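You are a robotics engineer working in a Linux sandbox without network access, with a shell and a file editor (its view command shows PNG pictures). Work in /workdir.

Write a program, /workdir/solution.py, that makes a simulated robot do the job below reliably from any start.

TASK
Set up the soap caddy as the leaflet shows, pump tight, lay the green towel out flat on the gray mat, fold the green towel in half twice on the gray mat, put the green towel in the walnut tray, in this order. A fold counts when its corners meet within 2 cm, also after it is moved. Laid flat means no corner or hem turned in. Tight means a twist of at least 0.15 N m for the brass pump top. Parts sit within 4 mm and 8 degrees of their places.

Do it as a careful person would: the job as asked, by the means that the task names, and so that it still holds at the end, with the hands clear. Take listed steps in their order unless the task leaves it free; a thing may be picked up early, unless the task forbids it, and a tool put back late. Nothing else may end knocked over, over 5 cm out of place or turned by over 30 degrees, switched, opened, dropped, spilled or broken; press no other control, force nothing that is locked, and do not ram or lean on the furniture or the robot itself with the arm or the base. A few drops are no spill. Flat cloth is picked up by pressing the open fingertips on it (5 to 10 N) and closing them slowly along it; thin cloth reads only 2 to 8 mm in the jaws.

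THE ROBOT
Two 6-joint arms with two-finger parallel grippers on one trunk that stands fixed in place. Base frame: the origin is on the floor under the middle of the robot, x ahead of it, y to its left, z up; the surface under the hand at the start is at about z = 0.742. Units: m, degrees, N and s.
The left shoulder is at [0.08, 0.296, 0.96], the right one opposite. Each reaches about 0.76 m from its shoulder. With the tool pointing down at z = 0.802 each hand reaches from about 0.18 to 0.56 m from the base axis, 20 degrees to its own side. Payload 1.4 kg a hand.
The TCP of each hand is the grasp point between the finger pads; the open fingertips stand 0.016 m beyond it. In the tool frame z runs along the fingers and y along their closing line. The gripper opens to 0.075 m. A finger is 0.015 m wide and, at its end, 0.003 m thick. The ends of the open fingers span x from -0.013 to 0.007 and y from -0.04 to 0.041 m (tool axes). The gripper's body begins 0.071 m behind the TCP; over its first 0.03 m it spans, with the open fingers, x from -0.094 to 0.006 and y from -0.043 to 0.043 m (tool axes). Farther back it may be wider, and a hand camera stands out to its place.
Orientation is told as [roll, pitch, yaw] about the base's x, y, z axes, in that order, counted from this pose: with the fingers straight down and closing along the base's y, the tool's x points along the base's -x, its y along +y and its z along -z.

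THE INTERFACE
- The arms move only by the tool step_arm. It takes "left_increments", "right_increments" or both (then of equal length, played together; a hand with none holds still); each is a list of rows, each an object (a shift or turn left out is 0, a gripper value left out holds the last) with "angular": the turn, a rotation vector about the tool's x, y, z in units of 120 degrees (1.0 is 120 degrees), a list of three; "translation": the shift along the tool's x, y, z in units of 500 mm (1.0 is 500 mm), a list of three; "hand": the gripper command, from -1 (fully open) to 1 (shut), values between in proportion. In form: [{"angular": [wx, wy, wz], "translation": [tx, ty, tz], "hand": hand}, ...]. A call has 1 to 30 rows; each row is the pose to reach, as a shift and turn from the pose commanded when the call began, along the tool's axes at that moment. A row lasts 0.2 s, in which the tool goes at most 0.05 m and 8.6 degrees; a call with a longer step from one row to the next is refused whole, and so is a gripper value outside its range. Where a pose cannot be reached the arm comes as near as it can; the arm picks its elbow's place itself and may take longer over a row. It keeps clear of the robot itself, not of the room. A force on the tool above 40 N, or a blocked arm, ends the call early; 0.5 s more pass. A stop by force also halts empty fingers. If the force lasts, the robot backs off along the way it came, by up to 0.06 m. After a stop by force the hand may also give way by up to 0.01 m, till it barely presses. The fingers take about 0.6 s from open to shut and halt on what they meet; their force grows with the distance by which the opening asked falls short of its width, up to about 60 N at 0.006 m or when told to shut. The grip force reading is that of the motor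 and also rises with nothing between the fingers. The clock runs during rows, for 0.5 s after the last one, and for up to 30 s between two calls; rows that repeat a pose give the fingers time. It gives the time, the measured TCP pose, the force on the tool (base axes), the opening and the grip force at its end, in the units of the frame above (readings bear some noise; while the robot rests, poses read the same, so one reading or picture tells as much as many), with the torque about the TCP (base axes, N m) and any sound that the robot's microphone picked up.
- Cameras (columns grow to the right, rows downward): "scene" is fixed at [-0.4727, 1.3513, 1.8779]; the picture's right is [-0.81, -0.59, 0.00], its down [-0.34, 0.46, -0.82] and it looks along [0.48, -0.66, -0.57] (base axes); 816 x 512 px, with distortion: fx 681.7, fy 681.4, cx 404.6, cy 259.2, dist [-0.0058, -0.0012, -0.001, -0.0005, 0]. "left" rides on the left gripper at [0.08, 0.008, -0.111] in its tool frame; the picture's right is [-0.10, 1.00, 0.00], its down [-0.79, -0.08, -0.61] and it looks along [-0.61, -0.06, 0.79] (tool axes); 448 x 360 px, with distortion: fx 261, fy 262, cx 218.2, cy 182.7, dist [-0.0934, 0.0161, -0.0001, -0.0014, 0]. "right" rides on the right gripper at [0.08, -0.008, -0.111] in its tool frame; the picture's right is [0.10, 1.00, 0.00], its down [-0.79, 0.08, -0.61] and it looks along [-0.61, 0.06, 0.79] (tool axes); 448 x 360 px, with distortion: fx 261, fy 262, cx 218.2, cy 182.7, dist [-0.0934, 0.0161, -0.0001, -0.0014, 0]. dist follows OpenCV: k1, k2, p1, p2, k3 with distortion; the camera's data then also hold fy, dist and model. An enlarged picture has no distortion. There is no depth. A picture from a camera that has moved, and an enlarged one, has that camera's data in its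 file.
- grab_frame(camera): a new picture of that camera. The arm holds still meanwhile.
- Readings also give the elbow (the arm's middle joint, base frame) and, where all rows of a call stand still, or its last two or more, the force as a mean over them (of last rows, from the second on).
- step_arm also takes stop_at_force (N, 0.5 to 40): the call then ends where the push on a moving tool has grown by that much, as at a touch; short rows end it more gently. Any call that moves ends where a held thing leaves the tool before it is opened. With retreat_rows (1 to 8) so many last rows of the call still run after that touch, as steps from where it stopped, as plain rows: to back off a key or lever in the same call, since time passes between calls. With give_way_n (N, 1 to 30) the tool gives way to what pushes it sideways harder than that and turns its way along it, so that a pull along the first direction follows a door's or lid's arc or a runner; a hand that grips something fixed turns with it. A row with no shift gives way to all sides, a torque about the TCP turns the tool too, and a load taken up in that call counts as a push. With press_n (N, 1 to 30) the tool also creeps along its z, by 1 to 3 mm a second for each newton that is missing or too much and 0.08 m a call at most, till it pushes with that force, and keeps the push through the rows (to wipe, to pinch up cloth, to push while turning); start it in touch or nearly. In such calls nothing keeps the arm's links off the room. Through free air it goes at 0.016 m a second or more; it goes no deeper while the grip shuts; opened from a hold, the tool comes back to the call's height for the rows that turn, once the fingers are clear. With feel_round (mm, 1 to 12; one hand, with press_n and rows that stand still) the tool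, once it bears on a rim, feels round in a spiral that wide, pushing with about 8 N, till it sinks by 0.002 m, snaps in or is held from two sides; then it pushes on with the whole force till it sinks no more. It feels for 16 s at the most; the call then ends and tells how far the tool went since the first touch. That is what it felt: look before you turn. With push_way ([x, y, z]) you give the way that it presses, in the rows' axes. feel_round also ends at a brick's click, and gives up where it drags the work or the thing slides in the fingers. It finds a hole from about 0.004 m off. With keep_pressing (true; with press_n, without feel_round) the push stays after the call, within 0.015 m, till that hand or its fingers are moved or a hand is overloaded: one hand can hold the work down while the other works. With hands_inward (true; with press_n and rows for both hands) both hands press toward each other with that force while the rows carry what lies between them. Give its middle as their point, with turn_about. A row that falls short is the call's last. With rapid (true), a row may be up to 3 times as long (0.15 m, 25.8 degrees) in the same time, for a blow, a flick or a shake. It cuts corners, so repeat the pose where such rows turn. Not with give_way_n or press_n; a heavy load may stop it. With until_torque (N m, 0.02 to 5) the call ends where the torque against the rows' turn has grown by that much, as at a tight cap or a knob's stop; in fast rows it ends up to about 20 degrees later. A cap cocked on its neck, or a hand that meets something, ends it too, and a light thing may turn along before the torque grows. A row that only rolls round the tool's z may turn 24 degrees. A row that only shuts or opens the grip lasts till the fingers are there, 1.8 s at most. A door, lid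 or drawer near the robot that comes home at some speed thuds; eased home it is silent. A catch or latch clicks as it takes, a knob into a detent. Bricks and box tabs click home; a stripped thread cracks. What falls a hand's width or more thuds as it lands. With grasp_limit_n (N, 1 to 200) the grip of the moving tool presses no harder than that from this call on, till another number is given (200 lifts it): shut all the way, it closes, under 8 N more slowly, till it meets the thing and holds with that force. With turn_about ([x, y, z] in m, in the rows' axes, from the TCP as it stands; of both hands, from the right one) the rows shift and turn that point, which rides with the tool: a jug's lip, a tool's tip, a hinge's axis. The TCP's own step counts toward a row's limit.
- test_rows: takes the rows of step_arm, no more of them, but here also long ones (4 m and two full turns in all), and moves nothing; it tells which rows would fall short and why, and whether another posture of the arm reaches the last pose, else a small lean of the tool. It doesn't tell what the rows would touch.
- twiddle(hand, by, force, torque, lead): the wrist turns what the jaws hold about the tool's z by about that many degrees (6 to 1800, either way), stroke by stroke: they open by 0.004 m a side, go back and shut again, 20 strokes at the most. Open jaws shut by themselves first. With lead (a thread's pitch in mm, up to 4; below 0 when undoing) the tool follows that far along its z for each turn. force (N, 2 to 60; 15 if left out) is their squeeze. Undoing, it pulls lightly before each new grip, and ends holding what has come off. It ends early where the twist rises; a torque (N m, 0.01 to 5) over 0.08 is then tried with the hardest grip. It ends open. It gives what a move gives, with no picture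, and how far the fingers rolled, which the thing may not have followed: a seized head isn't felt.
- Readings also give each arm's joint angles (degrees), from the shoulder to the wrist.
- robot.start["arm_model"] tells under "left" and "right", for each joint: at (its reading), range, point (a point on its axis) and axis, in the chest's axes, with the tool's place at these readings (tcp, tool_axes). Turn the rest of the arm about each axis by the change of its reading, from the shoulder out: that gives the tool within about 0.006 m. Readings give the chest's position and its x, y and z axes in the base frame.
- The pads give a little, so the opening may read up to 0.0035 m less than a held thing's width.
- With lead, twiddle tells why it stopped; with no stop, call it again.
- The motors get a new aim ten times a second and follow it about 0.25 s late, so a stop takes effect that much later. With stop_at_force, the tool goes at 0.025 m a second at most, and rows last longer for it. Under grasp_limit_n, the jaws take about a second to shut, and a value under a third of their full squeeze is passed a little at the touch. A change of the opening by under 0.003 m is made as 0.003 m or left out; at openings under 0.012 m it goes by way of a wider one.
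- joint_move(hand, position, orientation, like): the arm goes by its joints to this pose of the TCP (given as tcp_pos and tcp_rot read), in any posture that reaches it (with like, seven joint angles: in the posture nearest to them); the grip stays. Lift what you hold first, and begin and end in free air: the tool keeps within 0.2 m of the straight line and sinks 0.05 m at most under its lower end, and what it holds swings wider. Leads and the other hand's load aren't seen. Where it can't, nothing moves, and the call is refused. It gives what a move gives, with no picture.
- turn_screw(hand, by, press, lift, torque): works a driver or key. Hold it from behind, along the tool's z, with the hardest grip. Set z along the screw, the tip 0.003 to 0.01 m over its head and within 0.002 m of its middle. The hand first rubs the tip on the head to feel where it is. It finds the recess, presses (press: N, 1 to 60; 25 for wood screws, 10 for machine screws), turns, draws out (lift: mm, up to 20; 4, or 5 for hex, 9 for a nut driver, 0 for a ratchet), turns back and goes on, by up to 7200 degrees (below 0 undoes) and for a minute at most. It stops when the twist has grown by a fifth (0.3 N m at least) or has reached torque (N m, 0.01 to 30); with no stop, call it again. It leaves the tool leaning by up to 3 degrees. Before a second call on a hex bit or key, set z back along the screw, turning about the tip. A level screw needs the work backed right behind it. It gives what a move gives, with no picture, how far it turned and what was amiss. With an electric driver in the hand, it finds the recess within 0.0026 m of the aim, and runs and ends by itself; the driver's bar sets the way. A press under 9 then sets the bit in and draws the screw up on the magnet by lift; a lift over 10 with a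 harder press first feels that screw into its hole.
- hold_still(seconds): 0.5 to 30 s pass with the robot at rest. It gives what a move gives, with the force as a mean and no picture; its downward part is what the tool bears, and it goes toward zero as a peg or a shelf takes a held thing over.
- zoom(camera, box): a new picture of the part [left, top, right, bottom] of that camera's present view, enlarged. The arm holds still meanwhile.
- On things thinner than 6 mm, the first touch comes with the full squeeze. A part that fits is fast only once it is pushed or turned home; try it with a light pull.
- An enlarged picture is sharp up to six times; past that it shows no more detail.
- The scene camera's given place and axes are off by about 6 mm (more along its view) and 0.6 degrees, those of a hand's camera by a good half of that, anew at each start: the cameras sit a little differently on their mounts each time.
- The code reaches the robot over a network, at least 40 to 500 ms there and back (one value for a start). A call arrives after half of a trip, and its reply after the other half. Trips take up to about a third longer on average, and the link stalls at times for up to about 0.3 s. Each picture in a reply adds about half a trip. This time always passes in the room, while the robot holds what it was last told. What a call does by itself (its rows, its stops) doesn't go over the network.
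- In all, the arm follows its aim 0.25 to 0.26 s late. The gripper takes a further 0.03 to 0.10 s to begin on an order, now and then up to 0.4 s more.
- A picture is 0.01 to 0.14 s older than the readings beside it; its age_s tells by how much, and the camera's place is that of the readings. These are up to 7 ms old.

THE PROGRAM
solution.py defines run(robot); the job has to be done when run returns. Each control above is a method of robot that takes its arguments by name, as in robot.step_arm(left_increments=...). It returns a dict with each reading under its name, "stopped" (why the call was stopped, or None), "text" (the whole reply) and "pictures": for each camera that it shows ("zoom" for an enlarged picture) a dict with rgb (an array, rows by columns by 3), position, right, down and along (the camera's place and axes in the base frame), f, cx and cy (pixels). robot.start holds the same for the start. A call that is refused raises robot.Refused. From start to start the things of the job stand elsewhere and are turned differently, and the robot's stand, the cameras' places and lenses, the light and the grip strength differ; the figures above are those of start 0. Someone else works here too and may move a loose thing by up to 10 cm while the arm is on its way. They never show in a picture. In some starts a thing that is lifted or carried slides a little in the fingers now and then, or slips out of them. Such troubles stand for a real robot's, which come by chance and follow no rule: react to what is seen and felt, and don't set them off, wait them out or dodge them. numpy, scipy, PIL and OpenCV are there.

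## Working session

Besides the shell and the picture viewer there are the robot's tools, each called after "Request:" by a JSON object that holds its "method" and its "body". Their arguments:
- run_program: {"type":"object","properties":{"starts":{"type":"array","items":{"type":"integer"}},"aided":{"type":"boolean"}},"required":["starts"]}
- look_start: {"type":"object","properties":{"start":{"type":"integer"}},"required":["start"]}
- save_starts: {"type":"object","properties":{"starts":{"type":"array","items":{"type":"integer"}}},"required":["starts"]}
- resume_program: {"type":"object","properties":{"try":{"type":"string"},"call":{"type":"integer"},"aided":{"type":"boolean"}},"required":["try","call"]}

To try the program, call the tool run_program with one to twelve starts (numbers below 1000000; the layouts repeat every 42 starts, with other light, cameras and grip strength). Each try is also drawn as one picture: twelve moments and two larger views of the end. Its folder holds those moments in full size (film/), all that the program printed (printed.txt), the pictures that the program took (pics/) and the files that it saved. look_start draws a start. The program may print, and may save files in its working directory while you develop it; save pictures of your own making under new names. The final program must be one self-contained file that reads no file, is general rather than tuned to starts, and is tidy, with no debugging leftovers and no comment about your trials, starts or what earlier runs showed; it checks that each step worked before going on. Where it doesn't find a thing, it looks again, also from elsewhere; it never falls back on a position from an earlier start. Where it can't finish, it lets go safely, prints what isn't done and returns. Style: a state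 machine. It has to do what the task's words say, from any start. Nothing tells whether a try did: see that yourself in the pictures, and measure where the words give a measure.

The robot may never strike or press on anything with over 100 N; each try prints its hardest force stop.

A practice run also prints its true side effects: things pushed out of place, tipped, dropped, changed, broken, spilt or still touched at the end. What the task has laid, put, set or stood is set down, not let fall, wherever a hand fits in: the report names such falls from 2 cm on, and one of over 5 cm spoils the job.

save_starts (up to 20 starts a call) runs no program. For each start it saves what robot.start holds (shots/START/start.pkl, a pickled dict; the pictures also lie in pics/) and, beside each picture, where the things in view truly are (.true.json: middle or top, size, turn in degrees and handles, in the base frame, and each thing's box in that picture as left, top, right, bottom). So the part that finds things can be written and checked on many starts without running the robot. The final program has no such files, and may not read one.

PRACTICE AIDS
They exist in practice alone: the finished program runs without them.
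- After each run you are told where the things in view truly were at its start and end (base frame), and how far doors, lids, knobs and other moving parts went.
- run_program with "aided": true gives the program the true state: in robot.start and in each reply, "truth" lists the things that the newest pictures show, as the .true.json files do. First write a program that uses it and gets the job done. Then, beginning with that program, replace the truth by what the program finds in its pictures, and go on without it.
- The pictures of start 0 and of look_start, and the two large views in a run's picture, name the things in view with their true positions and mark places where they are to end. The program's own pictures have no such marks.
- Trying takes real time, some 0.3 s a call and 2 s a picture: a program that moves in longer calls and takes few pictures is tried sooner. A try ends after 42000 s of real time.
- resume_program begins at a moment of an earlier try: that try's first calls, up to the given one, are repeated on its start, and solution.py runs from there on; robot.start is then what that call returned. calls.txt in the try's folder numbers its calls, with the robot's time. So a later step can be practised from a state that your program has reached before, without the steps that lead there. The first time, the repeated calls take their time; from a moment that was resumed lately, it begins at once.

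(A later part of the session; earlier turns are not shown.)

View /workdir/dev/a.png

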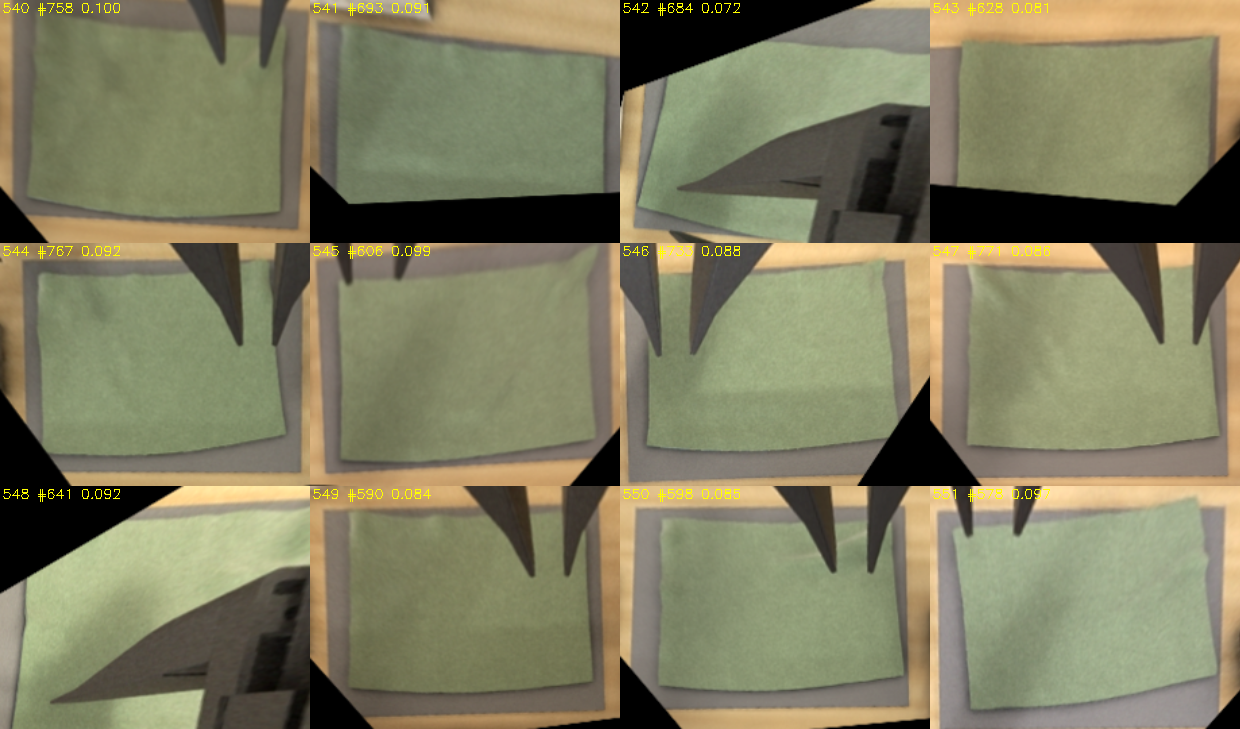

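```bash
cd /workdir/dev; cat zm.py; for s in "541 693" "542 684" "543 628" "548 641" "550 598"; do set -- $s; echo $1; ls ../runs/102_start$1/pics | grep png | awk -F_ -v n=$2 '$1>=n-8 && $1<=n+4' | tr '\n' ' '; echo; done; grep -n "calibrate(" -B40 -A40 ../solution.py | sed -n 85,200p
```

```text
import cv2,glob,sys,numpy as np
r,a,b=sys.argv[1],int(sys.argv[2]),int(sys.argv[3]); st=int(sys.argv[4]) if len(sys.argv)>4 else 1
num=lambda f:int(f.split('/')[-1].split('_')[0])
fs=[f for f in sorted(glob.glob(f'/workdir/runs/{r}/pics/*_zoom.png'),key=num) if a<=num(f)<=b][::st][:30]
ims=[]
for f in fs:
    im=cv2.resize(cv2.imread(f),(224,180)); im=np.clip(im*1.3,0,255).astype(np.uint8); cv2.putText(im,str(num(f)),(2,12),0,.45,(0,255,255),1); ims.append(im)
while len(ims)%6: ims.append(ims[0]*0)
cv2.imwrite('a.png',np.vstack([np.hstack(ims[k:k+6]) for k in range(0,len(ims),6)]))
541
687_zoom.png 689_zoom.png 691_zoom.png 693_zoom.png 695_zoom.png 697_zoom.png 
542
676_zoom.png 678_zoom.png 680_zoom.png 682_zoom.png 684_zoom.png 687_zoom.png 
543
624_zoom.png 626_zoom.png 628_zoom.png 630_zoom.png 632_zoom.png 
548
633_zoom.png 635_zoom.png 637_zoom.png 639_zoom.png 641_zoom.png 643_zoom.png 
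550
596_zoom.png 598_zoom.png 600_zoom.png 602_zoom.png 
1307-                views.append(self.body.picture(arm))
1308-        return views
1309-
1310-    def circle(self, arm, thing, distances, slant, width=None):
1311-        """Views of a thing from different sides."""
1312-        views, target = [], thing.centre()
1313-        for distance in distances:
1314-            self.body.aim(arm, target, distance, views, slant, thing)
1315-            views.append(self.body.picture(arm, *((target, width) if width else ())))
1316-        return views
1317-
1318-    def find(self, views, thing, tumbled=False):
1319-        """Sets the pose of a thing from these views, or clears it; gives the evidence."""
1320-        solids = self.body.solids(thing)
1321-        stand, caddy, bottle = (self.things[name] for name in ('stand', 'caddy', 'bottle'))
1322-        if np.ptp(thing.points) > 0.15:
1323-            tries = [scan(views, thing, TILES, np.arange(-28, 29, 7) * DEG, solids)]
1324-        else:
1325-            tries = [seek(views, thing, self.scenery, TABLE_AREA, TABLE, tumbled)]
1326-        if tumbled and thing.name in PARTS and caddy.pose is not None:
1327-            area = caddy.pose[:2, 3] + [[-0.09], [0.09]]
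1328-            tries.append(seek(views, thing, self.scenery, area, TABLE + CADDY_HEIGHT, tumbled))
1329-        holders = (stand, STAND_HEIGHT), (bottle, THREAD_START), (bottle, THREAD_END)
1330-        for holder, height in holders if thing.name == 'pump' else ():
1331-            if holder.pose is not None:
1332-                poses = holder.pose @ shift(height * UP) @ turn('z', np.arange(0, 360, 10) * DEG)
1333-                tries.append(best_pose(views, thing, poses, solids, 0.03, 0.003))
1334-        pose, score = ranked(tries)[0]
1335-        thing.pose = pose if score > 0.15 else None
1336-        return score
1337-
1338-    def survey_left(self):
1339-        """Calibrates the left arm on the caddy and finds what stands around it."""
1340-        arm, caddy = self.body.left, self.things['caddy']
1341-        self.body.park(self.body.right)
1342-        views = self.sweep(arm)
1343-        glimpse(views[:6], caddy)
1344-        views += self.circle(arm, caddy, [0.3, 0.22] * 4, 25 * DEG)
1345:        calibrate(arm.rig, views, [caddy], [caddy])
1346-        for name in ('leaflet', 'mat'):
1347-            self.find(views[:9], self.things[name])
1348-        for name in PARTS:
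1349-            self.find(views, self.things[name])
1350-        loose = {thing: usual_freedom(thing) for thing in self.scenery if thing.pose is not None}
1351-        Fit(views, loose, (), self.scenery, [arm.rig]).run((6, 3, 2))
1352-        del self.body.unseen['table']
1353-        if self.things['leaflet'].pose is not None:
1354-            del self.body.unseen['ahead']
1355-
1356-    def survey_right(self):
1357-        """Calibrates the right arm on the tray and on what the left arm has seen: the mat and the caddy."""
1358-        body, mat, tray = self.body, self.things['mat'], self.things['tray']
1359-        body.unseen['table'] = OVER_THE_TABLE
1360-        body.park(body.left)
1361-        views = self.sweep(body.right)
1362-        glimpse(views[:4], tray)
1363-        views += self.circle(body.right, tray, [0.32, 0.25] * 3, 25 * DEG)
1364:        calibrate(body.right.rig, views, [mat, tray], [tray])
1365-        views += self.circle(body.right, mat, [0.42, 0.3] * 3, 25 * DEG)
1366-        Fit(views, {tray: ON_TABLE}, [mat, self.things['caddy']], self.scenery, [body.right.rig]).run((10, 6, 3, 2))
1367-        body.unseen['right'] = Solid(shift([0.5, mat.pose[1, 3] - MAT_TO_TABLE_END - 0.5, 1]), (2, 1, 2))
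1368-        del body.unseen['table']
1369-
1370-    def find_spout(self, views, span=180):
1371-        pump = self.things['pump']
1372-        spout = Thing('spout', pump.colour, pump.pieces[3:5], [])
1373-        poses = pump.pose @ turn('z', np.arange(-span, span + 1, 4) * DEG)
1374-        lowest = apply(poses, spout.points)[..., 2].min(1)
1375-        poses = poses[lowest >= min(TABLE - 0.003, lowest.max())]
1376-        pose, score = best_pose(views, spout, poses, self.body.solids(pump) + pump.solids()[:2], 0, 1)
1377-        if score > 0.2:
1378-            pump.pose = pose
1379-
1380-    def find_wick(self, arm, views):
1381-        """Turns the candle's pose over if the end that shows best belies it: only the top has the wick."""
1382-        candle, views = self.things['candle'], list(views)
1383-        for _ in range(4):
1384-            facing = [unit(view.eye - candle.centre()) @ candle.pose[:3, 2] for view in views]
1385-            best = np.abs(facing).argmax()
1386-            if abs(facing[best]) > 0.5:
1387-                break
1388-            self.body.aim(arm, candle.centre(), 0.21, views[2:], 55 * DEG, candle)
1389-            views.append(self.body.picture(arm, candle.centre(), 0.14))
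1390-        end = ball(0.003) * np.linspace(0, 1, 8)[:, None, None] + 2 * candle.middle * (facing[best] > 0)
1391-        redness = sample(views[best].hue[..., 0], views[best].project(apply(candle.pose, end)))
1392-        if (np.median(redness) - redness.min() > 0.14) != (facing[best] > 0):
1393-            candle.pose = candle.pose @ shift(2 * candle.middle) @ turn('x', np.pi)
1394-
1395-    def refit(self, views, thing, pose, freedom, reaches):
1396-        """Fits a thing in these views, starting from a pose; gives its new pose and the evidence."""
1397-        before, thing.pose = thing.pose, pose
1398-        caddy = self.things['caddy']
1399-        anchors = [caddy] if thing.base else []
1400-        Fit(views, {thing: freedom}, anchors, self.scenery, known_cameras=len(views) == 1).run(reaches)
1401-        if thing.name == 'pump' and thing is not self.body.left.held:
1402-            self.find_spout(views)
1403-        pose, thing.pose = thing.pose, before
1404-        return pose, evidence(views, thing, pose, self.body.solids(thing))[0]
```

```bash
cd /workdir/dev; cat > fl2.py <<'E'
import sys,glob,json,cv2,numpy as np
num=lambda f:int(f.split('/')[-1].split('_')[0])
rows=[]
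for s,n in ((541,693),(542,684),(543,628),(548,641),(550,598)):
    fs=[f for f in sorted(glob.glob(f'/workdir/runs/102_start{s}/pics/*_zoom.png'),key=num) if n-6<=num(f)<=n+8][:6]
    ims=[]
    for f in fs:
        im=cv2.resize(cv2.imread(f),(280,225)); im=np.clip(im*1.3,0,255).astype(np.uint8); cv2.putText(im,f'{s} #{num(f)}',(2,12),0,.45,(0,255,255),1); ims.append(im)
    while len(ims)<6: ims.append(ims[0]*0)
    rows.append(np.hstack(ims))
cv2.imwrite('a.png',np.vstack(rows))
E
python fl2.py; ls ../runs/102_start542/pics | grep png | sort -n | head -80 | tr '\n' ' '; sed -n 955,1000p ../solution.py; sed -n 1270,1310p ../solution.py; grep -n "find the things" -B10 -A40 ../solution.py | tail -130
```

```text
000_left.png 000_right.png 000_scene.png 003_zoom.png 006_zoom.png 008_zoom.png 010_zoom.png 013_zoom.png 015_zoom.png 017_zoom.png 020_zoom.png 022_zoom.png 025_zoom.png 027_zoom.png 029_zoom.png 032_zoom.png 035_zoom.png 037_zoom.png 040_zoom.png 042_zoom.png 046_zoom.png 048_zoom.png 050_zoom.png 053_zoom.png 055_zoom.png 057_zoom.png 060_zoom.png 062_zoom.png 064_zoom.png 067_zoom.png 069_zoom.png 072_zoom.png 074_zoom.png 077_zoom.png 079_zoom.png 082_zoom.png 084_zoom.png 088_zoom.png 090_zoom.png 092_zoom.png 095_zoom.png 097_zoom.png 099_zoom.png 101_zoom.png 104_zoom.png 106_zoom.png 109_zoom.png 111_zoom.png 113_zoom.png 116_zoom.png 118_zoom.png 121_zoom.png 123_zoom.png 125_zoom.png 129_zoom.png 131_zoom.png 134_zoom.png 136_zoom.png 138_zoom.png 140_zoom.png 142_zoom.png 145_zoom.png 147_zoom.png 149_zoom.png 152_zoom.png 154_zoom.png 156_zoom.png 158_zoom.png 161_zoom.png 163_zoom.png 165_zoom.png 168_zoom.png 169_zoom.png 171_zoom.png 172_zoom.png 174_zoom.png 178_zoom.png 186_zoom.png 188_zoom.png 189_zoom.png     return best


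# ---------------------------------------------------------------- moving

FRICTION = np.array([0.24, 0.6, 0.56, 0.28, 0.34, 0.27]) * DEG
JOINT_COST = np.array([1.3, 1.3, 1.1, 0.9, 0.9, 0.8])
TABLE_SLAB = Solid(shift([0.5, 0, TABLE - 0.5]), (2, 3, 1))
OVER_THE_TABLE = Solid(shift([0.7, 0, 0.345]), (1, 2, 1))
FULL_SQUEEZE = 200
LINE_OF_SIGHT = unit(np.array([0.0, -0.36, 1.0]))


class Arm:
    """One arm: its latest readings, what it holds, and its calibrated kinematics.

    Joint angles are in the motors' terms, poses are true ones. The wind is how far the command
    leads each joint to overcome its friction; the slack is what the last picture showed to be off.
    """

    def __init__(self, side, start):
        self.side, self.way = side, 1 if side == 'left' else -1
        self.play, self.wind, self.slack = np.zeros((3, 6))
        self.opening = OPEN
        self.held, self.grasp = None, None
        self.note(start)
        self.rig = Rig(side, inverse(forward(side, self.joints)) @ stated_camera(start['pictures'][side]))

    def note(self, reply):
        roll, pitch, yaw = np.array(reply[f'{self.side}_tcp_rot']) * DEG
        pose = shift(reply[f'{self.side}_tcp_pos']) @ turn('z', yaw) @ turn('y', pitch) @ turn('x', roll)
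        self.joints = backward(self.side, pose @ turn('y', np.pi))
        self.width = reply[f'{self.side}_grip_width']
        self.carry_along()

    def carry_along(self):
        if self.held:
            self.held.pose = self.pose() @ self.grasp

    def frames(self, joints):
        return link_frames(self.side, joints + self.rig.error(joints, self.play) + self.slack)

    def pose(self, joints=None):
        return tool_pose(self.frames(self.joints if joints is None else joints))

    def solve(self, poses):


# ---------------------------------------------------------------- finding things

RINGS = ((0.2, 0.98, 0), (0.3, 1.04, 12), (0.35, 1.09, 30))
SWINGS = {'left': ((-40, 15, 70), (55, 20, -20), (-25, 5, 35)), 'right': ((-40, 5), (5, -25, -55), (-50, -15))}
PARTS = ('bottle', 'candle', 'stand', 'dish', 'soap', 'pump')
MAT_TO_TABLE_END, MAT_TO_TABLE_FRONT = 0.59, 0.2
TABLE_AREA = ((0.12, -0.75), (0.9, 0.85))
TIPPINGS = [0 * UP, *heading(np.arange(8) * np.pi / 4) * 11 * DEG, *heading(np.arange(12) * np.pi / 6) * 22 * DEG]
TILES = np.stack(grid(np.arange(0.3, 0.8, 0.15), np.arange(-0.6, 0.7, 0.15), [TABLE]), -1)


def glimpse(views, thing):
    """Finds a large thing roughly, in single pictures of an arm that is not calibrated yet."""
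    tries = []
    for view in views:
        middles = TILES[norm(TILES - view.on_level([224, 70], TABLE)) < 0.2]
        tries.append(scan([view], thing, middles, np.arange(0, 360, 10) * DEG, ROBOT_BODY))
    thing.pose, score = ranked(tries)[0]
    if score < 0.35:
        raise Setback(f'the {thing.name} was not found')


class Scout:
    """Finds the things with the hands' cameras, and calibrates the arms on them."""

    def __init__(self, body):
        self.body, self.things = body, body.things
        self.scenery = list(body.things.values())

    def sweep(self, arm):
        """Views of all of the table on the arm's side."""
        views = []
        for ring, swings in zip(RINGS, SWINGS[arm.side]):
            for swing in swings:
                self.body.travel(arm, self.body.posture(arm, swing, *ring))
                views.append(self.body.picture(arm))
        return views

    def circle(self, arm, thing, distances, slant, width=None):
2639-
2640-    def __init__(self, robot):
2641-        self.body = Body(robot)
2642-        self.scout = Scout(self.body)
2643-        self.fitter = Fitter(self.body, self.scout)
2644-        self.laundry = Laundry(self.body, self.scout)
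2645-        self.reached, self.resume, self.is_spout_off = 0, None, False
2646-        self.towel, self.is_askew, self.lays = None, False, []
2647-        self.windings = self.folds = self.carries = self.shakes = 0
2648-        self.repeated_states = {
2649:            'find the things': self.find_things,
2650-            'seat the bottle': lambda: self.seat('bottle', 1, 'seat the pump'),
2651-            'seat the pump': self.seat_pump,
2652-            'start the thread': self.start_thread,
2653-            'wind the pump back': self.wind_pump_back,
2654-            'tighten the pump': self.tighten_pump,
2655-            'seat the candle': lambda: self.seat('candle', 3, 'seat the dish'),
2656-            'seat the dish': lambda: self.seat('dish', 4, 'seat the soap'),
2657-            'seat the soap': lambda: self.seat('soap', 4, 'check the caddy'),
2658-            'check the caddy': self.check_caddy,
2659-            'find the tray': self.find_tray,
2660-            'check the tray': self.check_tray,
2661-        }
2662-        self.towel_states = {
2663-            self.LOOK: self.look_at_towel,
2664-            'shake the towel out': self.shake_out,
2665-            'open the towel': self.open_out,
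2666-            'lay the towel flat': self.lay_flat,
2667-            'fold the towel': self.fold,
2668-            'put the towel in the tray': self.stow,
2669-        }
2670-        self.hand_states = {'set down': self.set_down, 'let go': self.let_go, 'withdraw': self.withdraw}
2671-
2672-    def find_things(self):
2673-        self.scout.survey_left()
2674-        return 'seat the bottle'
2675-
2676-    def seat(self, name, reached, following):
2677-        if name == 'bottle':
2678-            self.fitter.clear_the_way()
2679-        self.fitter.place(name)
2680-        self.reached = reached
2681-        return following
2682-
2683-    def seat_pump(self):
2684-        return self.seat('pump', 1, 'tighten the pump' if self.fitter.screwed else 'start the thread')
2685-
2686-    def start_thread(self):
2687-        return 'wind the pump back' if self.fitter.start_thread() else 'seat the bottle'
2688-
2689-    def wind_pump_back(self):
--
2798-    def withdraw(self):
2799-        for arm in (self.body.right, self.body.left):
2800-            self.body.park(arm)
2801-
2802-    def after_setback(self, state):
2803-        if state in self.hand_states:
2804-            return {'set down': 'let go', 'let go': self.resume, 'withdraw': None}[state]
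2805-        self.resume = self.BASES.get(state, state) if state in self.repeated_states else self.LOOK
2806-        return 'set down'
2807-
2808:    def run(self, state='find the things'):
2809-        states, tries = {**self.repeated_states, **self.towel_states, **self.hand_states}, Counter()
2810-        while state:
2811-            tries[state] += state not in self.hand_states
2812-            if tries[state] > (self.TRIES if state in self.repeated_states else self.TOWEL_TRIES):
2813-                state = 'withdraw'
2814-            try:
2815-                state = states[state]()
2816-            except Exception as trouble:
2817-                print(f'Setback in "{state}": {trouble}')
2818-                state = self.after_setback(state)
2819-        missing = ('spout toward the candle',) * bool(self.is_spout_off) + self.GOALS[self.reached:]
2820-        print('Not done: ' + ', '.join(missing) if missing else 'All done')
2821-
2822-
2823-def run(robot):
2824-    Job(robot).run()
```

View /workdir/dev/a.png

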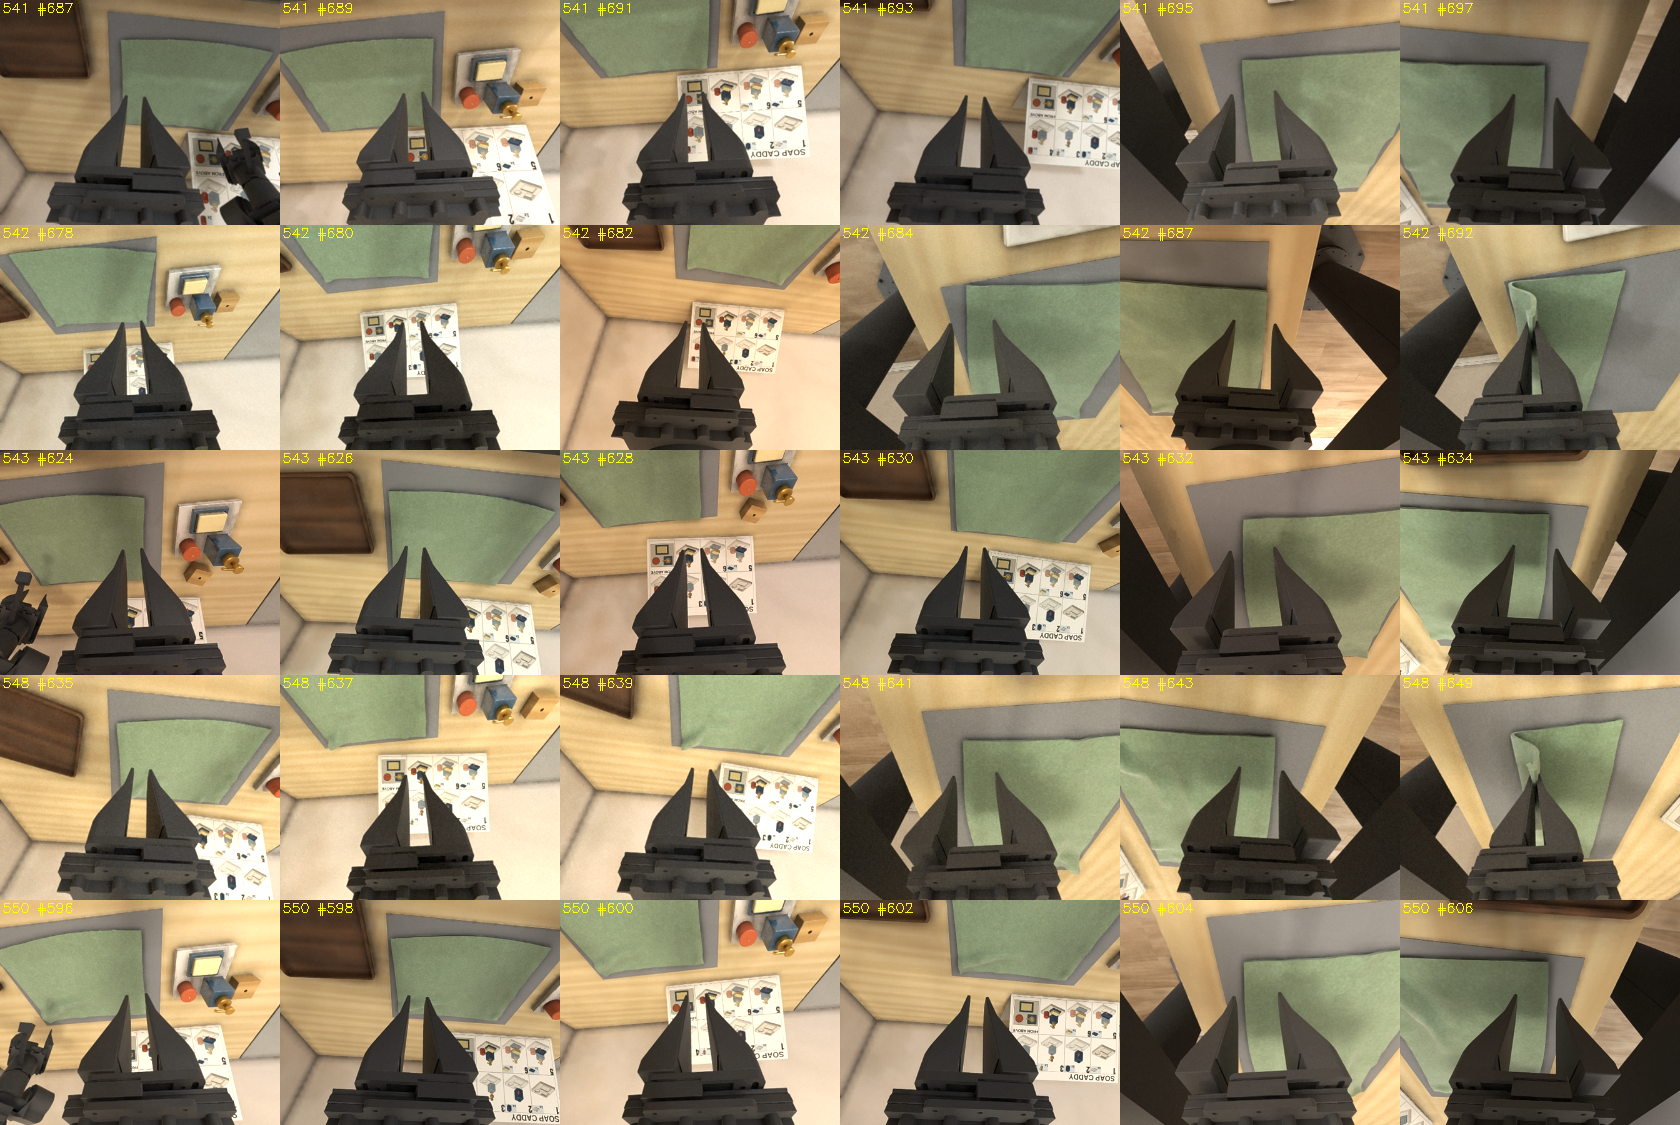

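```bash
cd /workdir/dev; python zm.py 102_start542 0 45 1; cp a.png b.png; python zm.py 102_start542 126 166 1; python -c "
import cv2,numpy as np
cv2.imwrite('a.png',np.vstack([cv2.imread('b.png'),cv2.imread('a.png')]))"; ls ../runs/102_start542; head -50 ../runs/102_start542/calls.txt | cut -c1-200
```

```text
calls.txt
film
film.png
pics
printed.txt
solution.py
1 2.0 s step_arm
2 3.9 s step_arm
3 4.0 s zoom
4 6.1 s step_arm
5 6.2 s zoom
6 8.5 s step_arm
7 8.6 s zoom
8 10.1 s step_arm
9 10.2 s zoom
10 11.9 s step_arm
11 12.0 s zoom
12 13.9 s step_arm
13 14.0 s zoom
14 15.4 s step_arm
15 15.5 s zoom
16 17.2 s step_arm
17 17.4 s zoom
18 19.0 s step_arm
19 19.1 s zoom
20 23.8 s step_arm
21 23.9 s zoom
22 26.4 s step_arm
23 26.5 s zoom
24 28.7 s step_arm
25 28.8 s zoom
26 32.0 s step_arm
27 32.1 s zoom
28 36.9 s step_arm
29 37.0 s zoom
30 38.9 s step_arm
31 39.0 s zoom
32 42.0 s step_arm
33 42.1 s zoom
34 45.0 s step_arm
35 45.1 s zoom
36 46.8 s step_arm
37 51.7 s step_arm
38 51.8 s zoom
39 53.9 s step_arm
40 54.0 s zoom
41 56.3 s step_arm
42 56.5 s zoom
43 58.0 s step_arm
44 58.1 s zoom
45 59.8 s step_arm
46 59.9 s zoom
47 61.9 s step_arm
48 62.0 s zoom
49 63.3 s step_arm
50 63.5 s zoom
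```

View /workdir/dev/a.png

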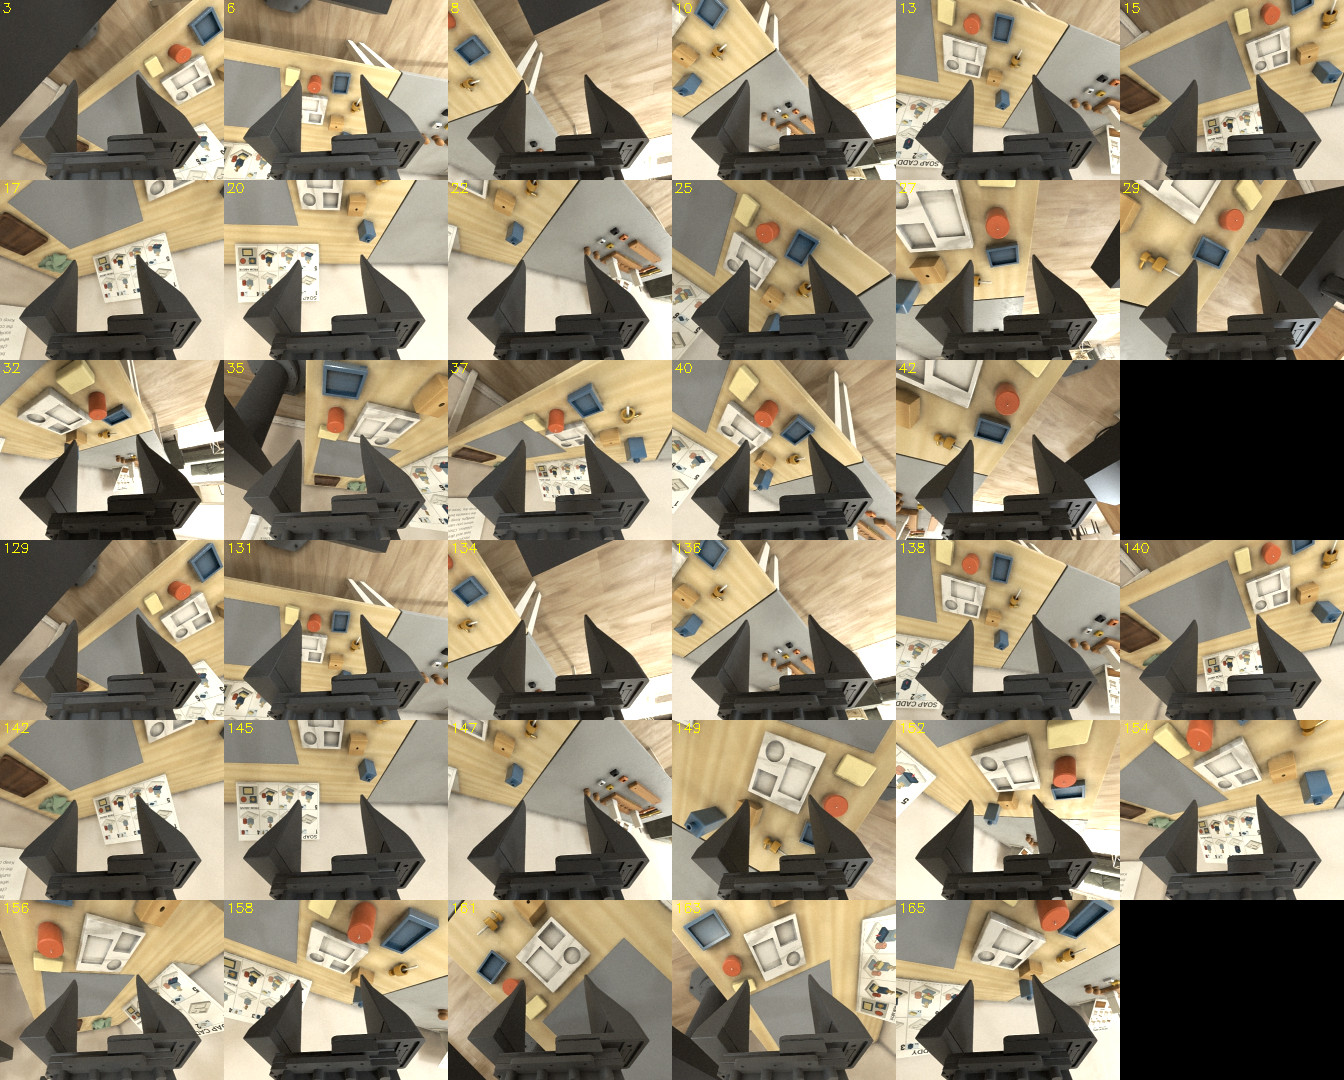

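```bash
cd /workdir/dev; ls; ls src; grep -n "^class View" -A110 ../solution.py; grep -n "def picture" -A32 ../solution.py; cat ../runs/102_start542/pics/003_zoom.json
```

```text
a.png
a_.py
b.png
bad_bottle.pkl
bad_soap.pkl
build.py
c10.py
c11.py
c12.py
c4.py
c5.py
c6.pkl
c6.py
c6_2.pkl
c6_21.pkl
c7.py
c8.py
c9.py
cal1.py
cal2.py
cal3.py
cal_006_start0.pkl
col.py
cr.py
dry.py
e1.py
ed.py
f0.py
f0b.py
f0c.py
f1.py
f1b.py
f1c.py
f2.py
f3.py
f4.py
f5.py
final_067.py
final_078.py
final_085.py
final_093.py
final_102.py
fits.py
fl.py
fl2.py
flat.py
fric.py
g1.py
g10.png
g10.py
g11.png
g11.py
g12.png
g12.py
g13.png
g13.py
g2.py
g3.py
g30.png
g31.png
g32.png
g33.png
g4.py
g5.py
g6.py
g7.py
g8.py
g9.py
gd.py
geo.py
h1.py
h2.py
h3.py
h4.py
h5.py
h6.py
h7.py
h8.py
held.py
in2.py
in3.py
ins.py
layouts.pkl
lg.py
lib0.py
lq.py
mc.py
mk.sh
mont.py
o1.py
o2.py
o3.py
o4.py
o5.py
o6.py
o7.py
o8.py
ov.py
pc.py
pc2.py
pc3.py
pk.py
pk2.py
pl.py
pp.py
pv.py
r1.py
r2.py
r3.py
r4.py
r495.py
r495b.py
r495c.py
r4a.txt
r4b.txt
r5.py
r537.py
r6.py
rec.py
rect.py
replay.py
res.sh
rj.py
rv.py
sb.py
sb2.py
seq.sh
sheet.py
sheet0.png
sheet12.png
sheet18.png
sheet6.png
sl.py
sol.py
sol_024.py
sp.py
sp2.py
sp3.py
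sp4.py
sp5.py
sp6.py
sp7.py
src
src_052
src_053
src_056
src_057
src_058
src_059
src_060
src_063
src_064
src_066
src_067
src_077
src_078
src_082
src_085
src_087
src_093
src_096
src_102
stops.py
sv.py
t_a.py
t_b.py
t_back.py
t_c.py
t_caddy.py
t_cal.py
t_carry.py
t_f2.py
t_job.py
t_lean.py
t_lift.py
t_lock.py
t_p41.py
t_parts.py
t_pump.py
t_push.py
t_r537.py
t_res.py
t_settle.py
t_sweep.py
t_towel.py
t_twice.py
table.py
tc.py
tq.py
tq2.py
tr.py
tt.py
tv.py
tv1.py
tv2.py
tv3.py
tw.py
tw2.py
ty.py
v.sh
var.json
x.py
x2.py
zm.py
zq.py
zs.py
10_geometry.py
20_things.py
30_vision.py
40_motion.py
50_scout.py
60_parts.py
70_cloth.py
80_towel.py
90_job.py
510:class View:
511-    """One picture of a hand's camera, with the best knowledge of where it was taken from."""
512-    SLACK = np.array([0.003, 0.002, 0.002, 0.003, 0.003, 0.003])
513-
514-    def __init__(self, picture, arm, earlier_woods):
515-        rig = arm.rig
516-        self.rig, self.opening = rig, arm.width
517-        self.rgb = blur(np.asarray(picture['rgb'], np.float32), 0.7)
518-        self.focal, self.middle = picture['f'], np.array([picture['cx'], picture['cy']]) - 0.5
519-        self.joints = backward(rig.side, stated_camera(picture) @ inverse(rig.stated_mount))
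520-        self.play, self.slack = arm.play, arm.slack
521-        self.update()
522-        self.free = self.beside_gripper()
523-        self.hue = np.log(blur(self.rgb, 0.8) + 4) @ HUE.T
524-        self.wood = self.table_colour(earlier_woods)
525-        self.cache = {}
526-
527-    def update(self):
528-        self.basis = self.rig.basis(self.joints, self.play)
529-        frames = link_frames(self.rig.side, self.joints + self.basis @ self.rig.values[:Rig.OWN] + self.slack)
530-        self.pivots, self.axes = joint_axes(frames)
531-        self.tool = tool_pose(frames)
532-        self.camera = self.tool @ self.rig.mount()
533-        self.eye = self.camera[:3, 3]
534-
535-    def coarse(self):
536-        """The same view in a third of its size."""
537-        small = copy.copy(self)
538-        small.rgb, small.hue, small.free = (blur(image, 1.0)[::3, ::3] for image in (self.rgb, self.hue, self.free))
539-        small.focal, small.middle, small.cache = self.focal / 3, self.middle / 3, {}
540-        return small
541-
542-    def local(self, points):
543-        return (points - self.eye) @ self.camera[:3, :3]
544-
545-    def project(self, points):
546-        local = self.local(points)
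547-        return self.middle + self.focal * local[..., :2] / np.maximum(local[..., 2:], 1e-4)
548-
549-    def rays(self, pixels):
550-        flat = (np.asarray(pixels, float) - self.middle) / self.focal
551-        return unit(flat @ self.camera[:3, :2].T + self.camera[:3, 2])
552-
553-    def on_level(self, pixels, height):
554-        rays = self.rays(pixels)
555-        return self.eye + rays * ((height - self.eye[2]) / np.minimum(rays[..., 2:], -1e-6))
556-
557-    def beside_gripper(self):
558-        """1 where the picture shows the room, 0 at its border and where it shows the hand itself."""
559-        free = np.zeros(self.rgb.shape[:2], np.uint8)
560-        free[1:-1, 1:-1] = 1
561-        palm = block((0.1, 0.1 + self.opening / 3, 0.03), 0.001, -0.094) - [0.044, 0, 0]
562-        fingers = finger_points(self.opening).reshape(2, -1, 3)
563-        hulls = [palm] + [f[f[:, 0] > -0.05] for f in fingers] + [f[f[:, 2] < -0.027] for f in fingers]
564-        for points in hulls:
565-            pixels = np.round(self.project(apply(self.tool, points))).astype(np.int32)
566-            cv2.fillConvexPoly(free, cv2.convexHull(pixels), 0)
567-        margin = 0.011 if self.rig.values.any() else 0.04
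568-        return cv2.erode(free, disc(int(self.focal * margin) + 1)).astype(np.float32)
569-
570-    def blank(self, balls):
571-        """Leaves out the part of the picture that these balls cover."""
572-        for centre, radius, depth in zip(balls.centres, balls.radii, self.local(balls.centres)[:, 2]):
573-            if depth > 0.5 * norm(centre - self.eye):
574-                size = self.focal * (radius + 0.008) * norm(centre - self.eye) / depth ** 2
575-                cv2.circle(self.free, np.round(self.project(centre)).astype(int).tolist(), int(size), 0, -1)
576-
577-    def table_colour(self, earlier):
578-        """Colour of the table's wood in this picture; that of the earlier pictures where little of it shows."""
579-        usual, spread = (np.median(earlier, 0), (0.08, 0.11, 0.5)) if len(earlier) > 4 else ANY_WOOD
580-        rows, columns = np.mgrid[0:self.rgb.shape[0]:4, 0:self.rgb.shape[1]:4]
581-        spots = self.on_level(np.stack([columns, rows], -1), TABLE)
582-        hue = self.hue[rows, columns]
583-        wood = (self.free[rows, columns] > 0) & (spots[..., 0] > 0.3) & (spots[..., 0] < 0.85)
584-        wood &= (np.abs(spots[..., 1]) < 0.7) & (np.abs(hue - usual) < spread).all(-1)
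585-        return np.median(hue[wood], 0) if wood.sum() > 400 else usual
586-
587-    def likeness(self, colour):
588-        """From 0 to 1 for each pixel: whether its colour lies within these bounds."""
589-        key = np.asarray(colour).tobytes()
590-        if key not in self.cache:
591-            hue = self.hue - self.wood
592-            inside = np.minimum(hue - colour[0], colour[1] - hue) / [0.02, 0.04, 0.15]
593-            self.cache[key] = np.clip(inside.min(-1) + 0.5, 0, 1).astype(np.float32)
594-        return self.cache[key]
595-
596-    def edge_field(self):
597-        """Strength and direction of the picture's edges, as a vector of the doubled angle."""
598-        if 'edges' not in self.cache:
599-            tones = np.log(blur(self.rgb, 1.4) + 15) @ OPPONENT.T
600-            across, down = cv2.Sobel(tones, cv2.CV_32F, 1, 0), cv2.Sobel(tones, cv2.CV_32F, 0, 1)
601-            xx, yy, xy = (across ** 2).sum(-1), (down ** 2).sum(-1), (across * down).sum(-1)
602-            self.cache['edges'] = np.stack([xx - yy, 2 * xy], -1) / (xx + yy + 0.04)[..., None]
603-        return self.cache['edges']
604-
605-    def in_sight(self, points, solids):
606-        seen = np.ones(points.shape[:-1], bool)
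607-        for solid in solids:
608-            seen &= ~solid.hides(self.eye, points)
609-        return seen
610-
611-    def shows(self, points, solids=()):
612-        return (sample(self.free, self.project(points)) > 0.99) & self.in_sight(points, solids)
613-
614-    def share_of(self, thing, solids):
615-        """How much of the thing's outline this view shows."""
616-        seen = self.shows(self.outline(thing, thing.pose)[0], solids)
617-        return seen.sum() / (len(seen) + 1)
618-
619-    def outline(self, thing, pose, spacing=5):
620-        """Points on the thing's outline and rims: places, outward directions in the picture, pieces.
1234:    def picture(self, arm, target=None, width=None):
1235-        """A view from the hand's camera: the whole one, or enlarged to that width around a target."""
1236-        box = WHOLE_VIEW
1237-        if target is not None:
1238-            local = apply(inverse(arm.pose() @ arm.rig.mount()), target)
1239-            size = np.array(WHOLE_VIEW[2:])
1240-            half = size / 2 * np.clip(260 * width / norm(local) / size[1], 0.25, 1)
1241-            middle = np.clip(size / 2 + 255 * local[:2] / local[2], half, size - half)
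1242-            box = np.concatenate([middle - half, middle + half]).round().astype(int).tolist()
1243-        picture = self.robot.zoom(camera=arm.side, box=box)['pictures']['zoom']
1244-        view = View(picture, arm, self.woods[arm.side])
1245-        view.blank(self.other(arm).obstacle())
1246-        self.woods[arm.side].append(view.wood)
1247-        return view
1248-
1249-    def aim(self, arm, target, distance, unlike=(), slant=0.0, subject=None, insistence=1.5):
1250-        """Brings the camera to look at a target, from near the given slant and unlike the given views."""
1251-        yaw, tilt, lean, span = grid(np.arange(-180, 180, 15) * DEG, np.arange(-35, 66, 10) * DEG,
1252-                                     np.array([-20, 0, 20]) * DEG, distance * np.array([0.85, 1, 1.2, 1.5]))
1253-        cameras = hand_pose(np.zeros(3), yaw, tilt, lean) @ arm.rig.mount()
1254-        rays = cameras[:, :3, :3] @ LINE_OF_SIGHT
1255-        eyes = target - rays * span[:, None]
1256-        poses = hand_pose(eyes - cameras[:, :3, 3], yaw, tilt, lean)
1257-        joints = arm.solve(poses)
1258-        cost = 0.4 * norm((joints - arm.joints) * JOINT_COST) + 2.5 * np.abs(np.log(span / distance))
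1259-        cost += insistence * (np.arccos(-rays[:, 2]) - slant) ** 2
1260-        for view in unlike:
1261-            cost += 2 * np.exp(-(norm(rays - unit(target - view.eye)) / 0.45) ** 2)
1262-        order = np.argsort(cost)
1263-        obstacles, points = self.obstacles(arm), arm.tool_points()[::3]
1264-        screens = [solid for solid in self.solids(subject) if solid.distance(target) > 0.015]
1265-        for batch in np.array_split(order[leeway(joints[order]) > 4 * DEG], 8):
1266-            for k in batch[arm.room(joints[batch], obstacles, points) > 0.025]:
{"position": [0.1574, 0.2309, 1.0928], "right": [0.7113, 0.7029, -0.0032], "down": [0.5572, -0.5611, 0.6121], "along": [0.4284, -0.4372, -0.7907], "f": 232.1, "cx": 216.3, "cy": 181.9, "age_s": 0.112}
```

```bash
cd /workdir/dev; grep -n "^def evidence" -A75 ../solution.py; grep -n "^class Rig" -A50 ../solution.py; grep -n "^def stated_camera" -A10 ../solution.py; grep -n "^def make_things\|^def all_things\|self.things = " ../solution.py; cat build.py mk.sh
```

```text
708:def evidence(views, thing, pose, solids, offsets=np.zeros((1, 3))):
709-    """How well the pictures bear out the thing at each offset of the pose: about 0 to 1."""
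710-    sums, counts = zip(*(view.match(thing, pose, offsets, solids) for view in views))
711-    return sum(sums) / (sum(counts) + 15)
712-
713-
714-def best_pose(views, thing, poses, solids, span, step, plane=np.eye(3)[:2]):
715-    """The best of these poses, each tried at offsets up to span in a plane, and its evidence."""
716-    ticks = np.arange(-round(span / step), round(span / step) + 1) * step
717-    offsets = np.stack(grid(ticks, ticks), -1) @ plane
718-    scores = np.array([evidence(views, thing, pose, solids, offsets) for pose in poses])
719-    which, where = np.unravel_index(scores.argmax(), scores.shape)
720-    return shift(offsets[where]) @ poses[which], scores.max()
721-
722-
723-def ranked(tries):
724-    return sorted(tries, key=lambda pair: -pair[1])
725-
726-
727-class Chart:
728-    """A grid on a level plane, onto which pictures are laid."""
729-
730-    def __init__(self, low, high, height, cell):
731-        self.low, self.height, self.cell = np.array(low, float), height, cell
732-        x, y = np.meshgrid(np.arange(low[0], high[0], cell), np.arange(low[1], high[1], cell))
733-        self.points = np.stack([x, y, np.full(x.shape, height)], -1)
734-
735-    def place(self, cells):
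736-        cells = np.asarray(cells, float)
737-        return np.concatenate([self.low + cells * self.cell, np.full(cells.shape[:-1] + (1,), self.height)], -1)
738-
739-    def cells(self, places):
740-        return (places[..., :2] - self.low) / self.cell
741-
742-    def votes(self, views, colour, solids=()):
743-        """For each cell, how many pictures show the colour there, and how many show the cell at all."""
744-        total, count = np.zeros((2,) + self.points.shape[:2], np.float32)
745-        for view in views:
746-            seen = view.shows(self.points, solids)
747-            total += sample(view.likeness(colour), view.project(self.points)) * seen
748-            count += seen
749-        return total, count
750-
751-    def patches(self, views, colour, width, number, solids=()):
752-        """The likeliest middles of a patch of this colour and width."""
753-        total, count = self.votes(views, colour, solids)
754-        share = total / (count + 0.5)
755-        score = blur(share, 0.3 * width / self.cell) - 0.7 * blur(share, 0.8 * width / self.cell)
756-        found = []
757-        for _ in range(number):
758-            _, top, _, cell = cv2.minMaxLoc(score)
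759-            if top > 0.03:
760-                found.append(self.place(cell))
761-            cv2.circle(score, cell, int(0.8 * width / self.cell), -1.0, -1)
762-        return found
763-
764-
765-# ---------------------------------------------------------------- fitting
766-
767-def firmness(spread, axes=np.eye(3)):
768-    """Inverse covariance of a pose from its spread along and about these axes."""
769-    frame = np.kron(np.eye(2), axes)
770-    return frame @ np.diag(1 / np.square(spread)) @ frame.T
771-
772-
773-UNSURE = firmness([0.1, 0.1, 0.0001, 0.001, 0.001, 0.5])
774-ON_TABLE = firmness([0.02, 0.02, 0.0001, 0.001, 0.001, 0.3])
775-STEADY = firmness([0.002, 0.002, 0.0001, 0.001, 0.001, 0.03])
776-ROLLING = firmness([0.01, 0.01, 0.0005, 0.05, 0.05, 0.1])
777-ANY_WAY = firmness([0.01, 0.01, 0.01, 0.2, 0.2, 0.1])
778-FINGER_APEX = np.array([0.0055, 0.0018, 0.0155])
779-
780-
781-def usual_freedom(thing):
782-    """How firmly a thing at rest keeps its pose in a fit."""
783-    if thing.name == 'candle' and abs(thing.pose[2, 2]) > 0.9:
193:class Rig:
194-    """How an arm and its camera truly stand, as against the motors' readings.
195-
196-    The arm's own values are 6 joint offsets, 4 sags under load, 3 backlashes, 6 errors in the pose of
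197-    its base and 3 in the place of its tool. They are followed by 6 errors of the camera's mount.
198-    """
199-    SPREAD = np.repeat([0.01, 0.05, 0.006, 0.002, 0.015, 0.012, 0.004, 0.003, 0.006], [3, 3, 4, 3, 3, 3, 3, 3, 3])
200-    OWN, MOST_TURN = 22, 0.15
201-
202-    def __init__(self, side, stated_mount):
203-        self.side = side
204-        self.stated_mount = stated_mount
205-        self.values = np.zeros(len(self.SPREAD))
206-
207-    def basis(self, joints, play):
208-        """How each of the arm's own values shows in the joint angles."""
209-        frames = link_frames(self.side, joints)
210-        out = np.zeros(np.shape(joints) + (self.OWN,))
211-        out[..., :6] = out[..., 13:19] = np.eye(6)
212-        out[..., range(1, 5), range(6, 10)] = gravity_load(frames)
213-        out[..., (0, 4, 5), range(10, 13)] = (play + 0 * joints)[..., (0, 4, 5)]
214-        lever = apply(frames[-1], WRIST_TO_TCP) - ARM_BASE[self.side]
215-        out[..., :3, 16:19], out[..., :3, 19:] = np.cross(lever[..., None, :], np.eye(3)), frames[-1][..., :3, :3]
216-        moves = jacobian(frames)
217-        back = np.swapaxes(moves, -1, -2)
218-        turns = np.linalg.inv(back @ moves + 1e-4 * np.eye(6)) @ back @ out[..., 13:]
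219-        excess = np.abs(turns @ self.values[13:self.OWN]).max(-1) / self.MOST_TURN
220-        out[..., 13:] = turns / np.maximum(excess, 1)[..., None, None]
221-        return out
222-
223-    def error(self, joints, play=0.0):
224-        """True joint angles less the read ones; play tells which way each joint last went."""
225-        return self.basis(joints, play) @ self.values[:self.OWN]
226-
227-    def firmness(self):
228-        """Inverse covariance of the values: each is small, and so is their effect on the TCP's usual place."""
229-        joints = backward(self.side, hand_pose(ARM_BASE[self.side] + [0.33, 0, -0.12]))
230-        effect = np.pad(jacobian(link_frames(self.side, joints))[:3] @ self.basis(joints, 0), ((0, 0), (0, 6)))
231-        return np.diag(self.SPREAD ** -2) + effect.T @ effect / 0.005 ** 2
232-
233-    def mount(self):
234-        return self.stated_mount @ shift(self.values[-6:-3]) @ spin(self.values[-3:])
235-
236-
237-# ---------------------------------------------------------------- shapes
238-
239-def ball(radius):
240-    lattice = np.array([p for p in itertools.product((-1, 0, 1), repeat=3) if any(p)], float)
241-    return unit(lattice) * radius
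242-
243-
697:def stated_camera(picture):
698-    pose = shift(picture['position'])
699-    pose[:3, :3] = Rotation.from_matrix(np.stack([picture[k] for k in ('right', 'down', 'along')], -1)).as_matrix()
700-    return pose
701-
702-
703-def others(things, *but):
704-    """The solids of the robot's body and of all things that are known, but for the given ones."""
705-    return ROBOT_BODY + [solid for thing in things if thing not in but for solid in thing.solids()]
706-
707-
416:def make_things():
816:        self.things = list(loose) + list(fixed)
1072:        self.things = make_things()
1298:        self.body, self.things = body, body.things
1605:        self.body, self.scout, self.arm, self.things = body, scout, body.left, body.things
import glob,sys
# build.py [dev_tail.py] : concatenates the modules (and the recorder with a dev entry point)
s=''.join(open(f).read() for f in sorted(glob.glob('/workdir/dev/src/*.py')))
open('/workdir/dev/sol.py','w').write(s)
if len(sys.argv)>1 and sys.argv[1]!='lib':
    if sys.argv[1]=='final': s=''.join(l for l in s.splitlines(True) if not l.rstrip().endswith('# DEV'))
    else: s+=open('/workdir/dev/rec.py').read()+open(sys.argv[1]).read()
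    open('/workdir/solution.py','w').write(s.rstrip()+'\n')
cd /workdir/dev; cat x.py $1 > /tmp/t.py; python build.py /tmp/t.py; python -m py_compile ../solution.py
```

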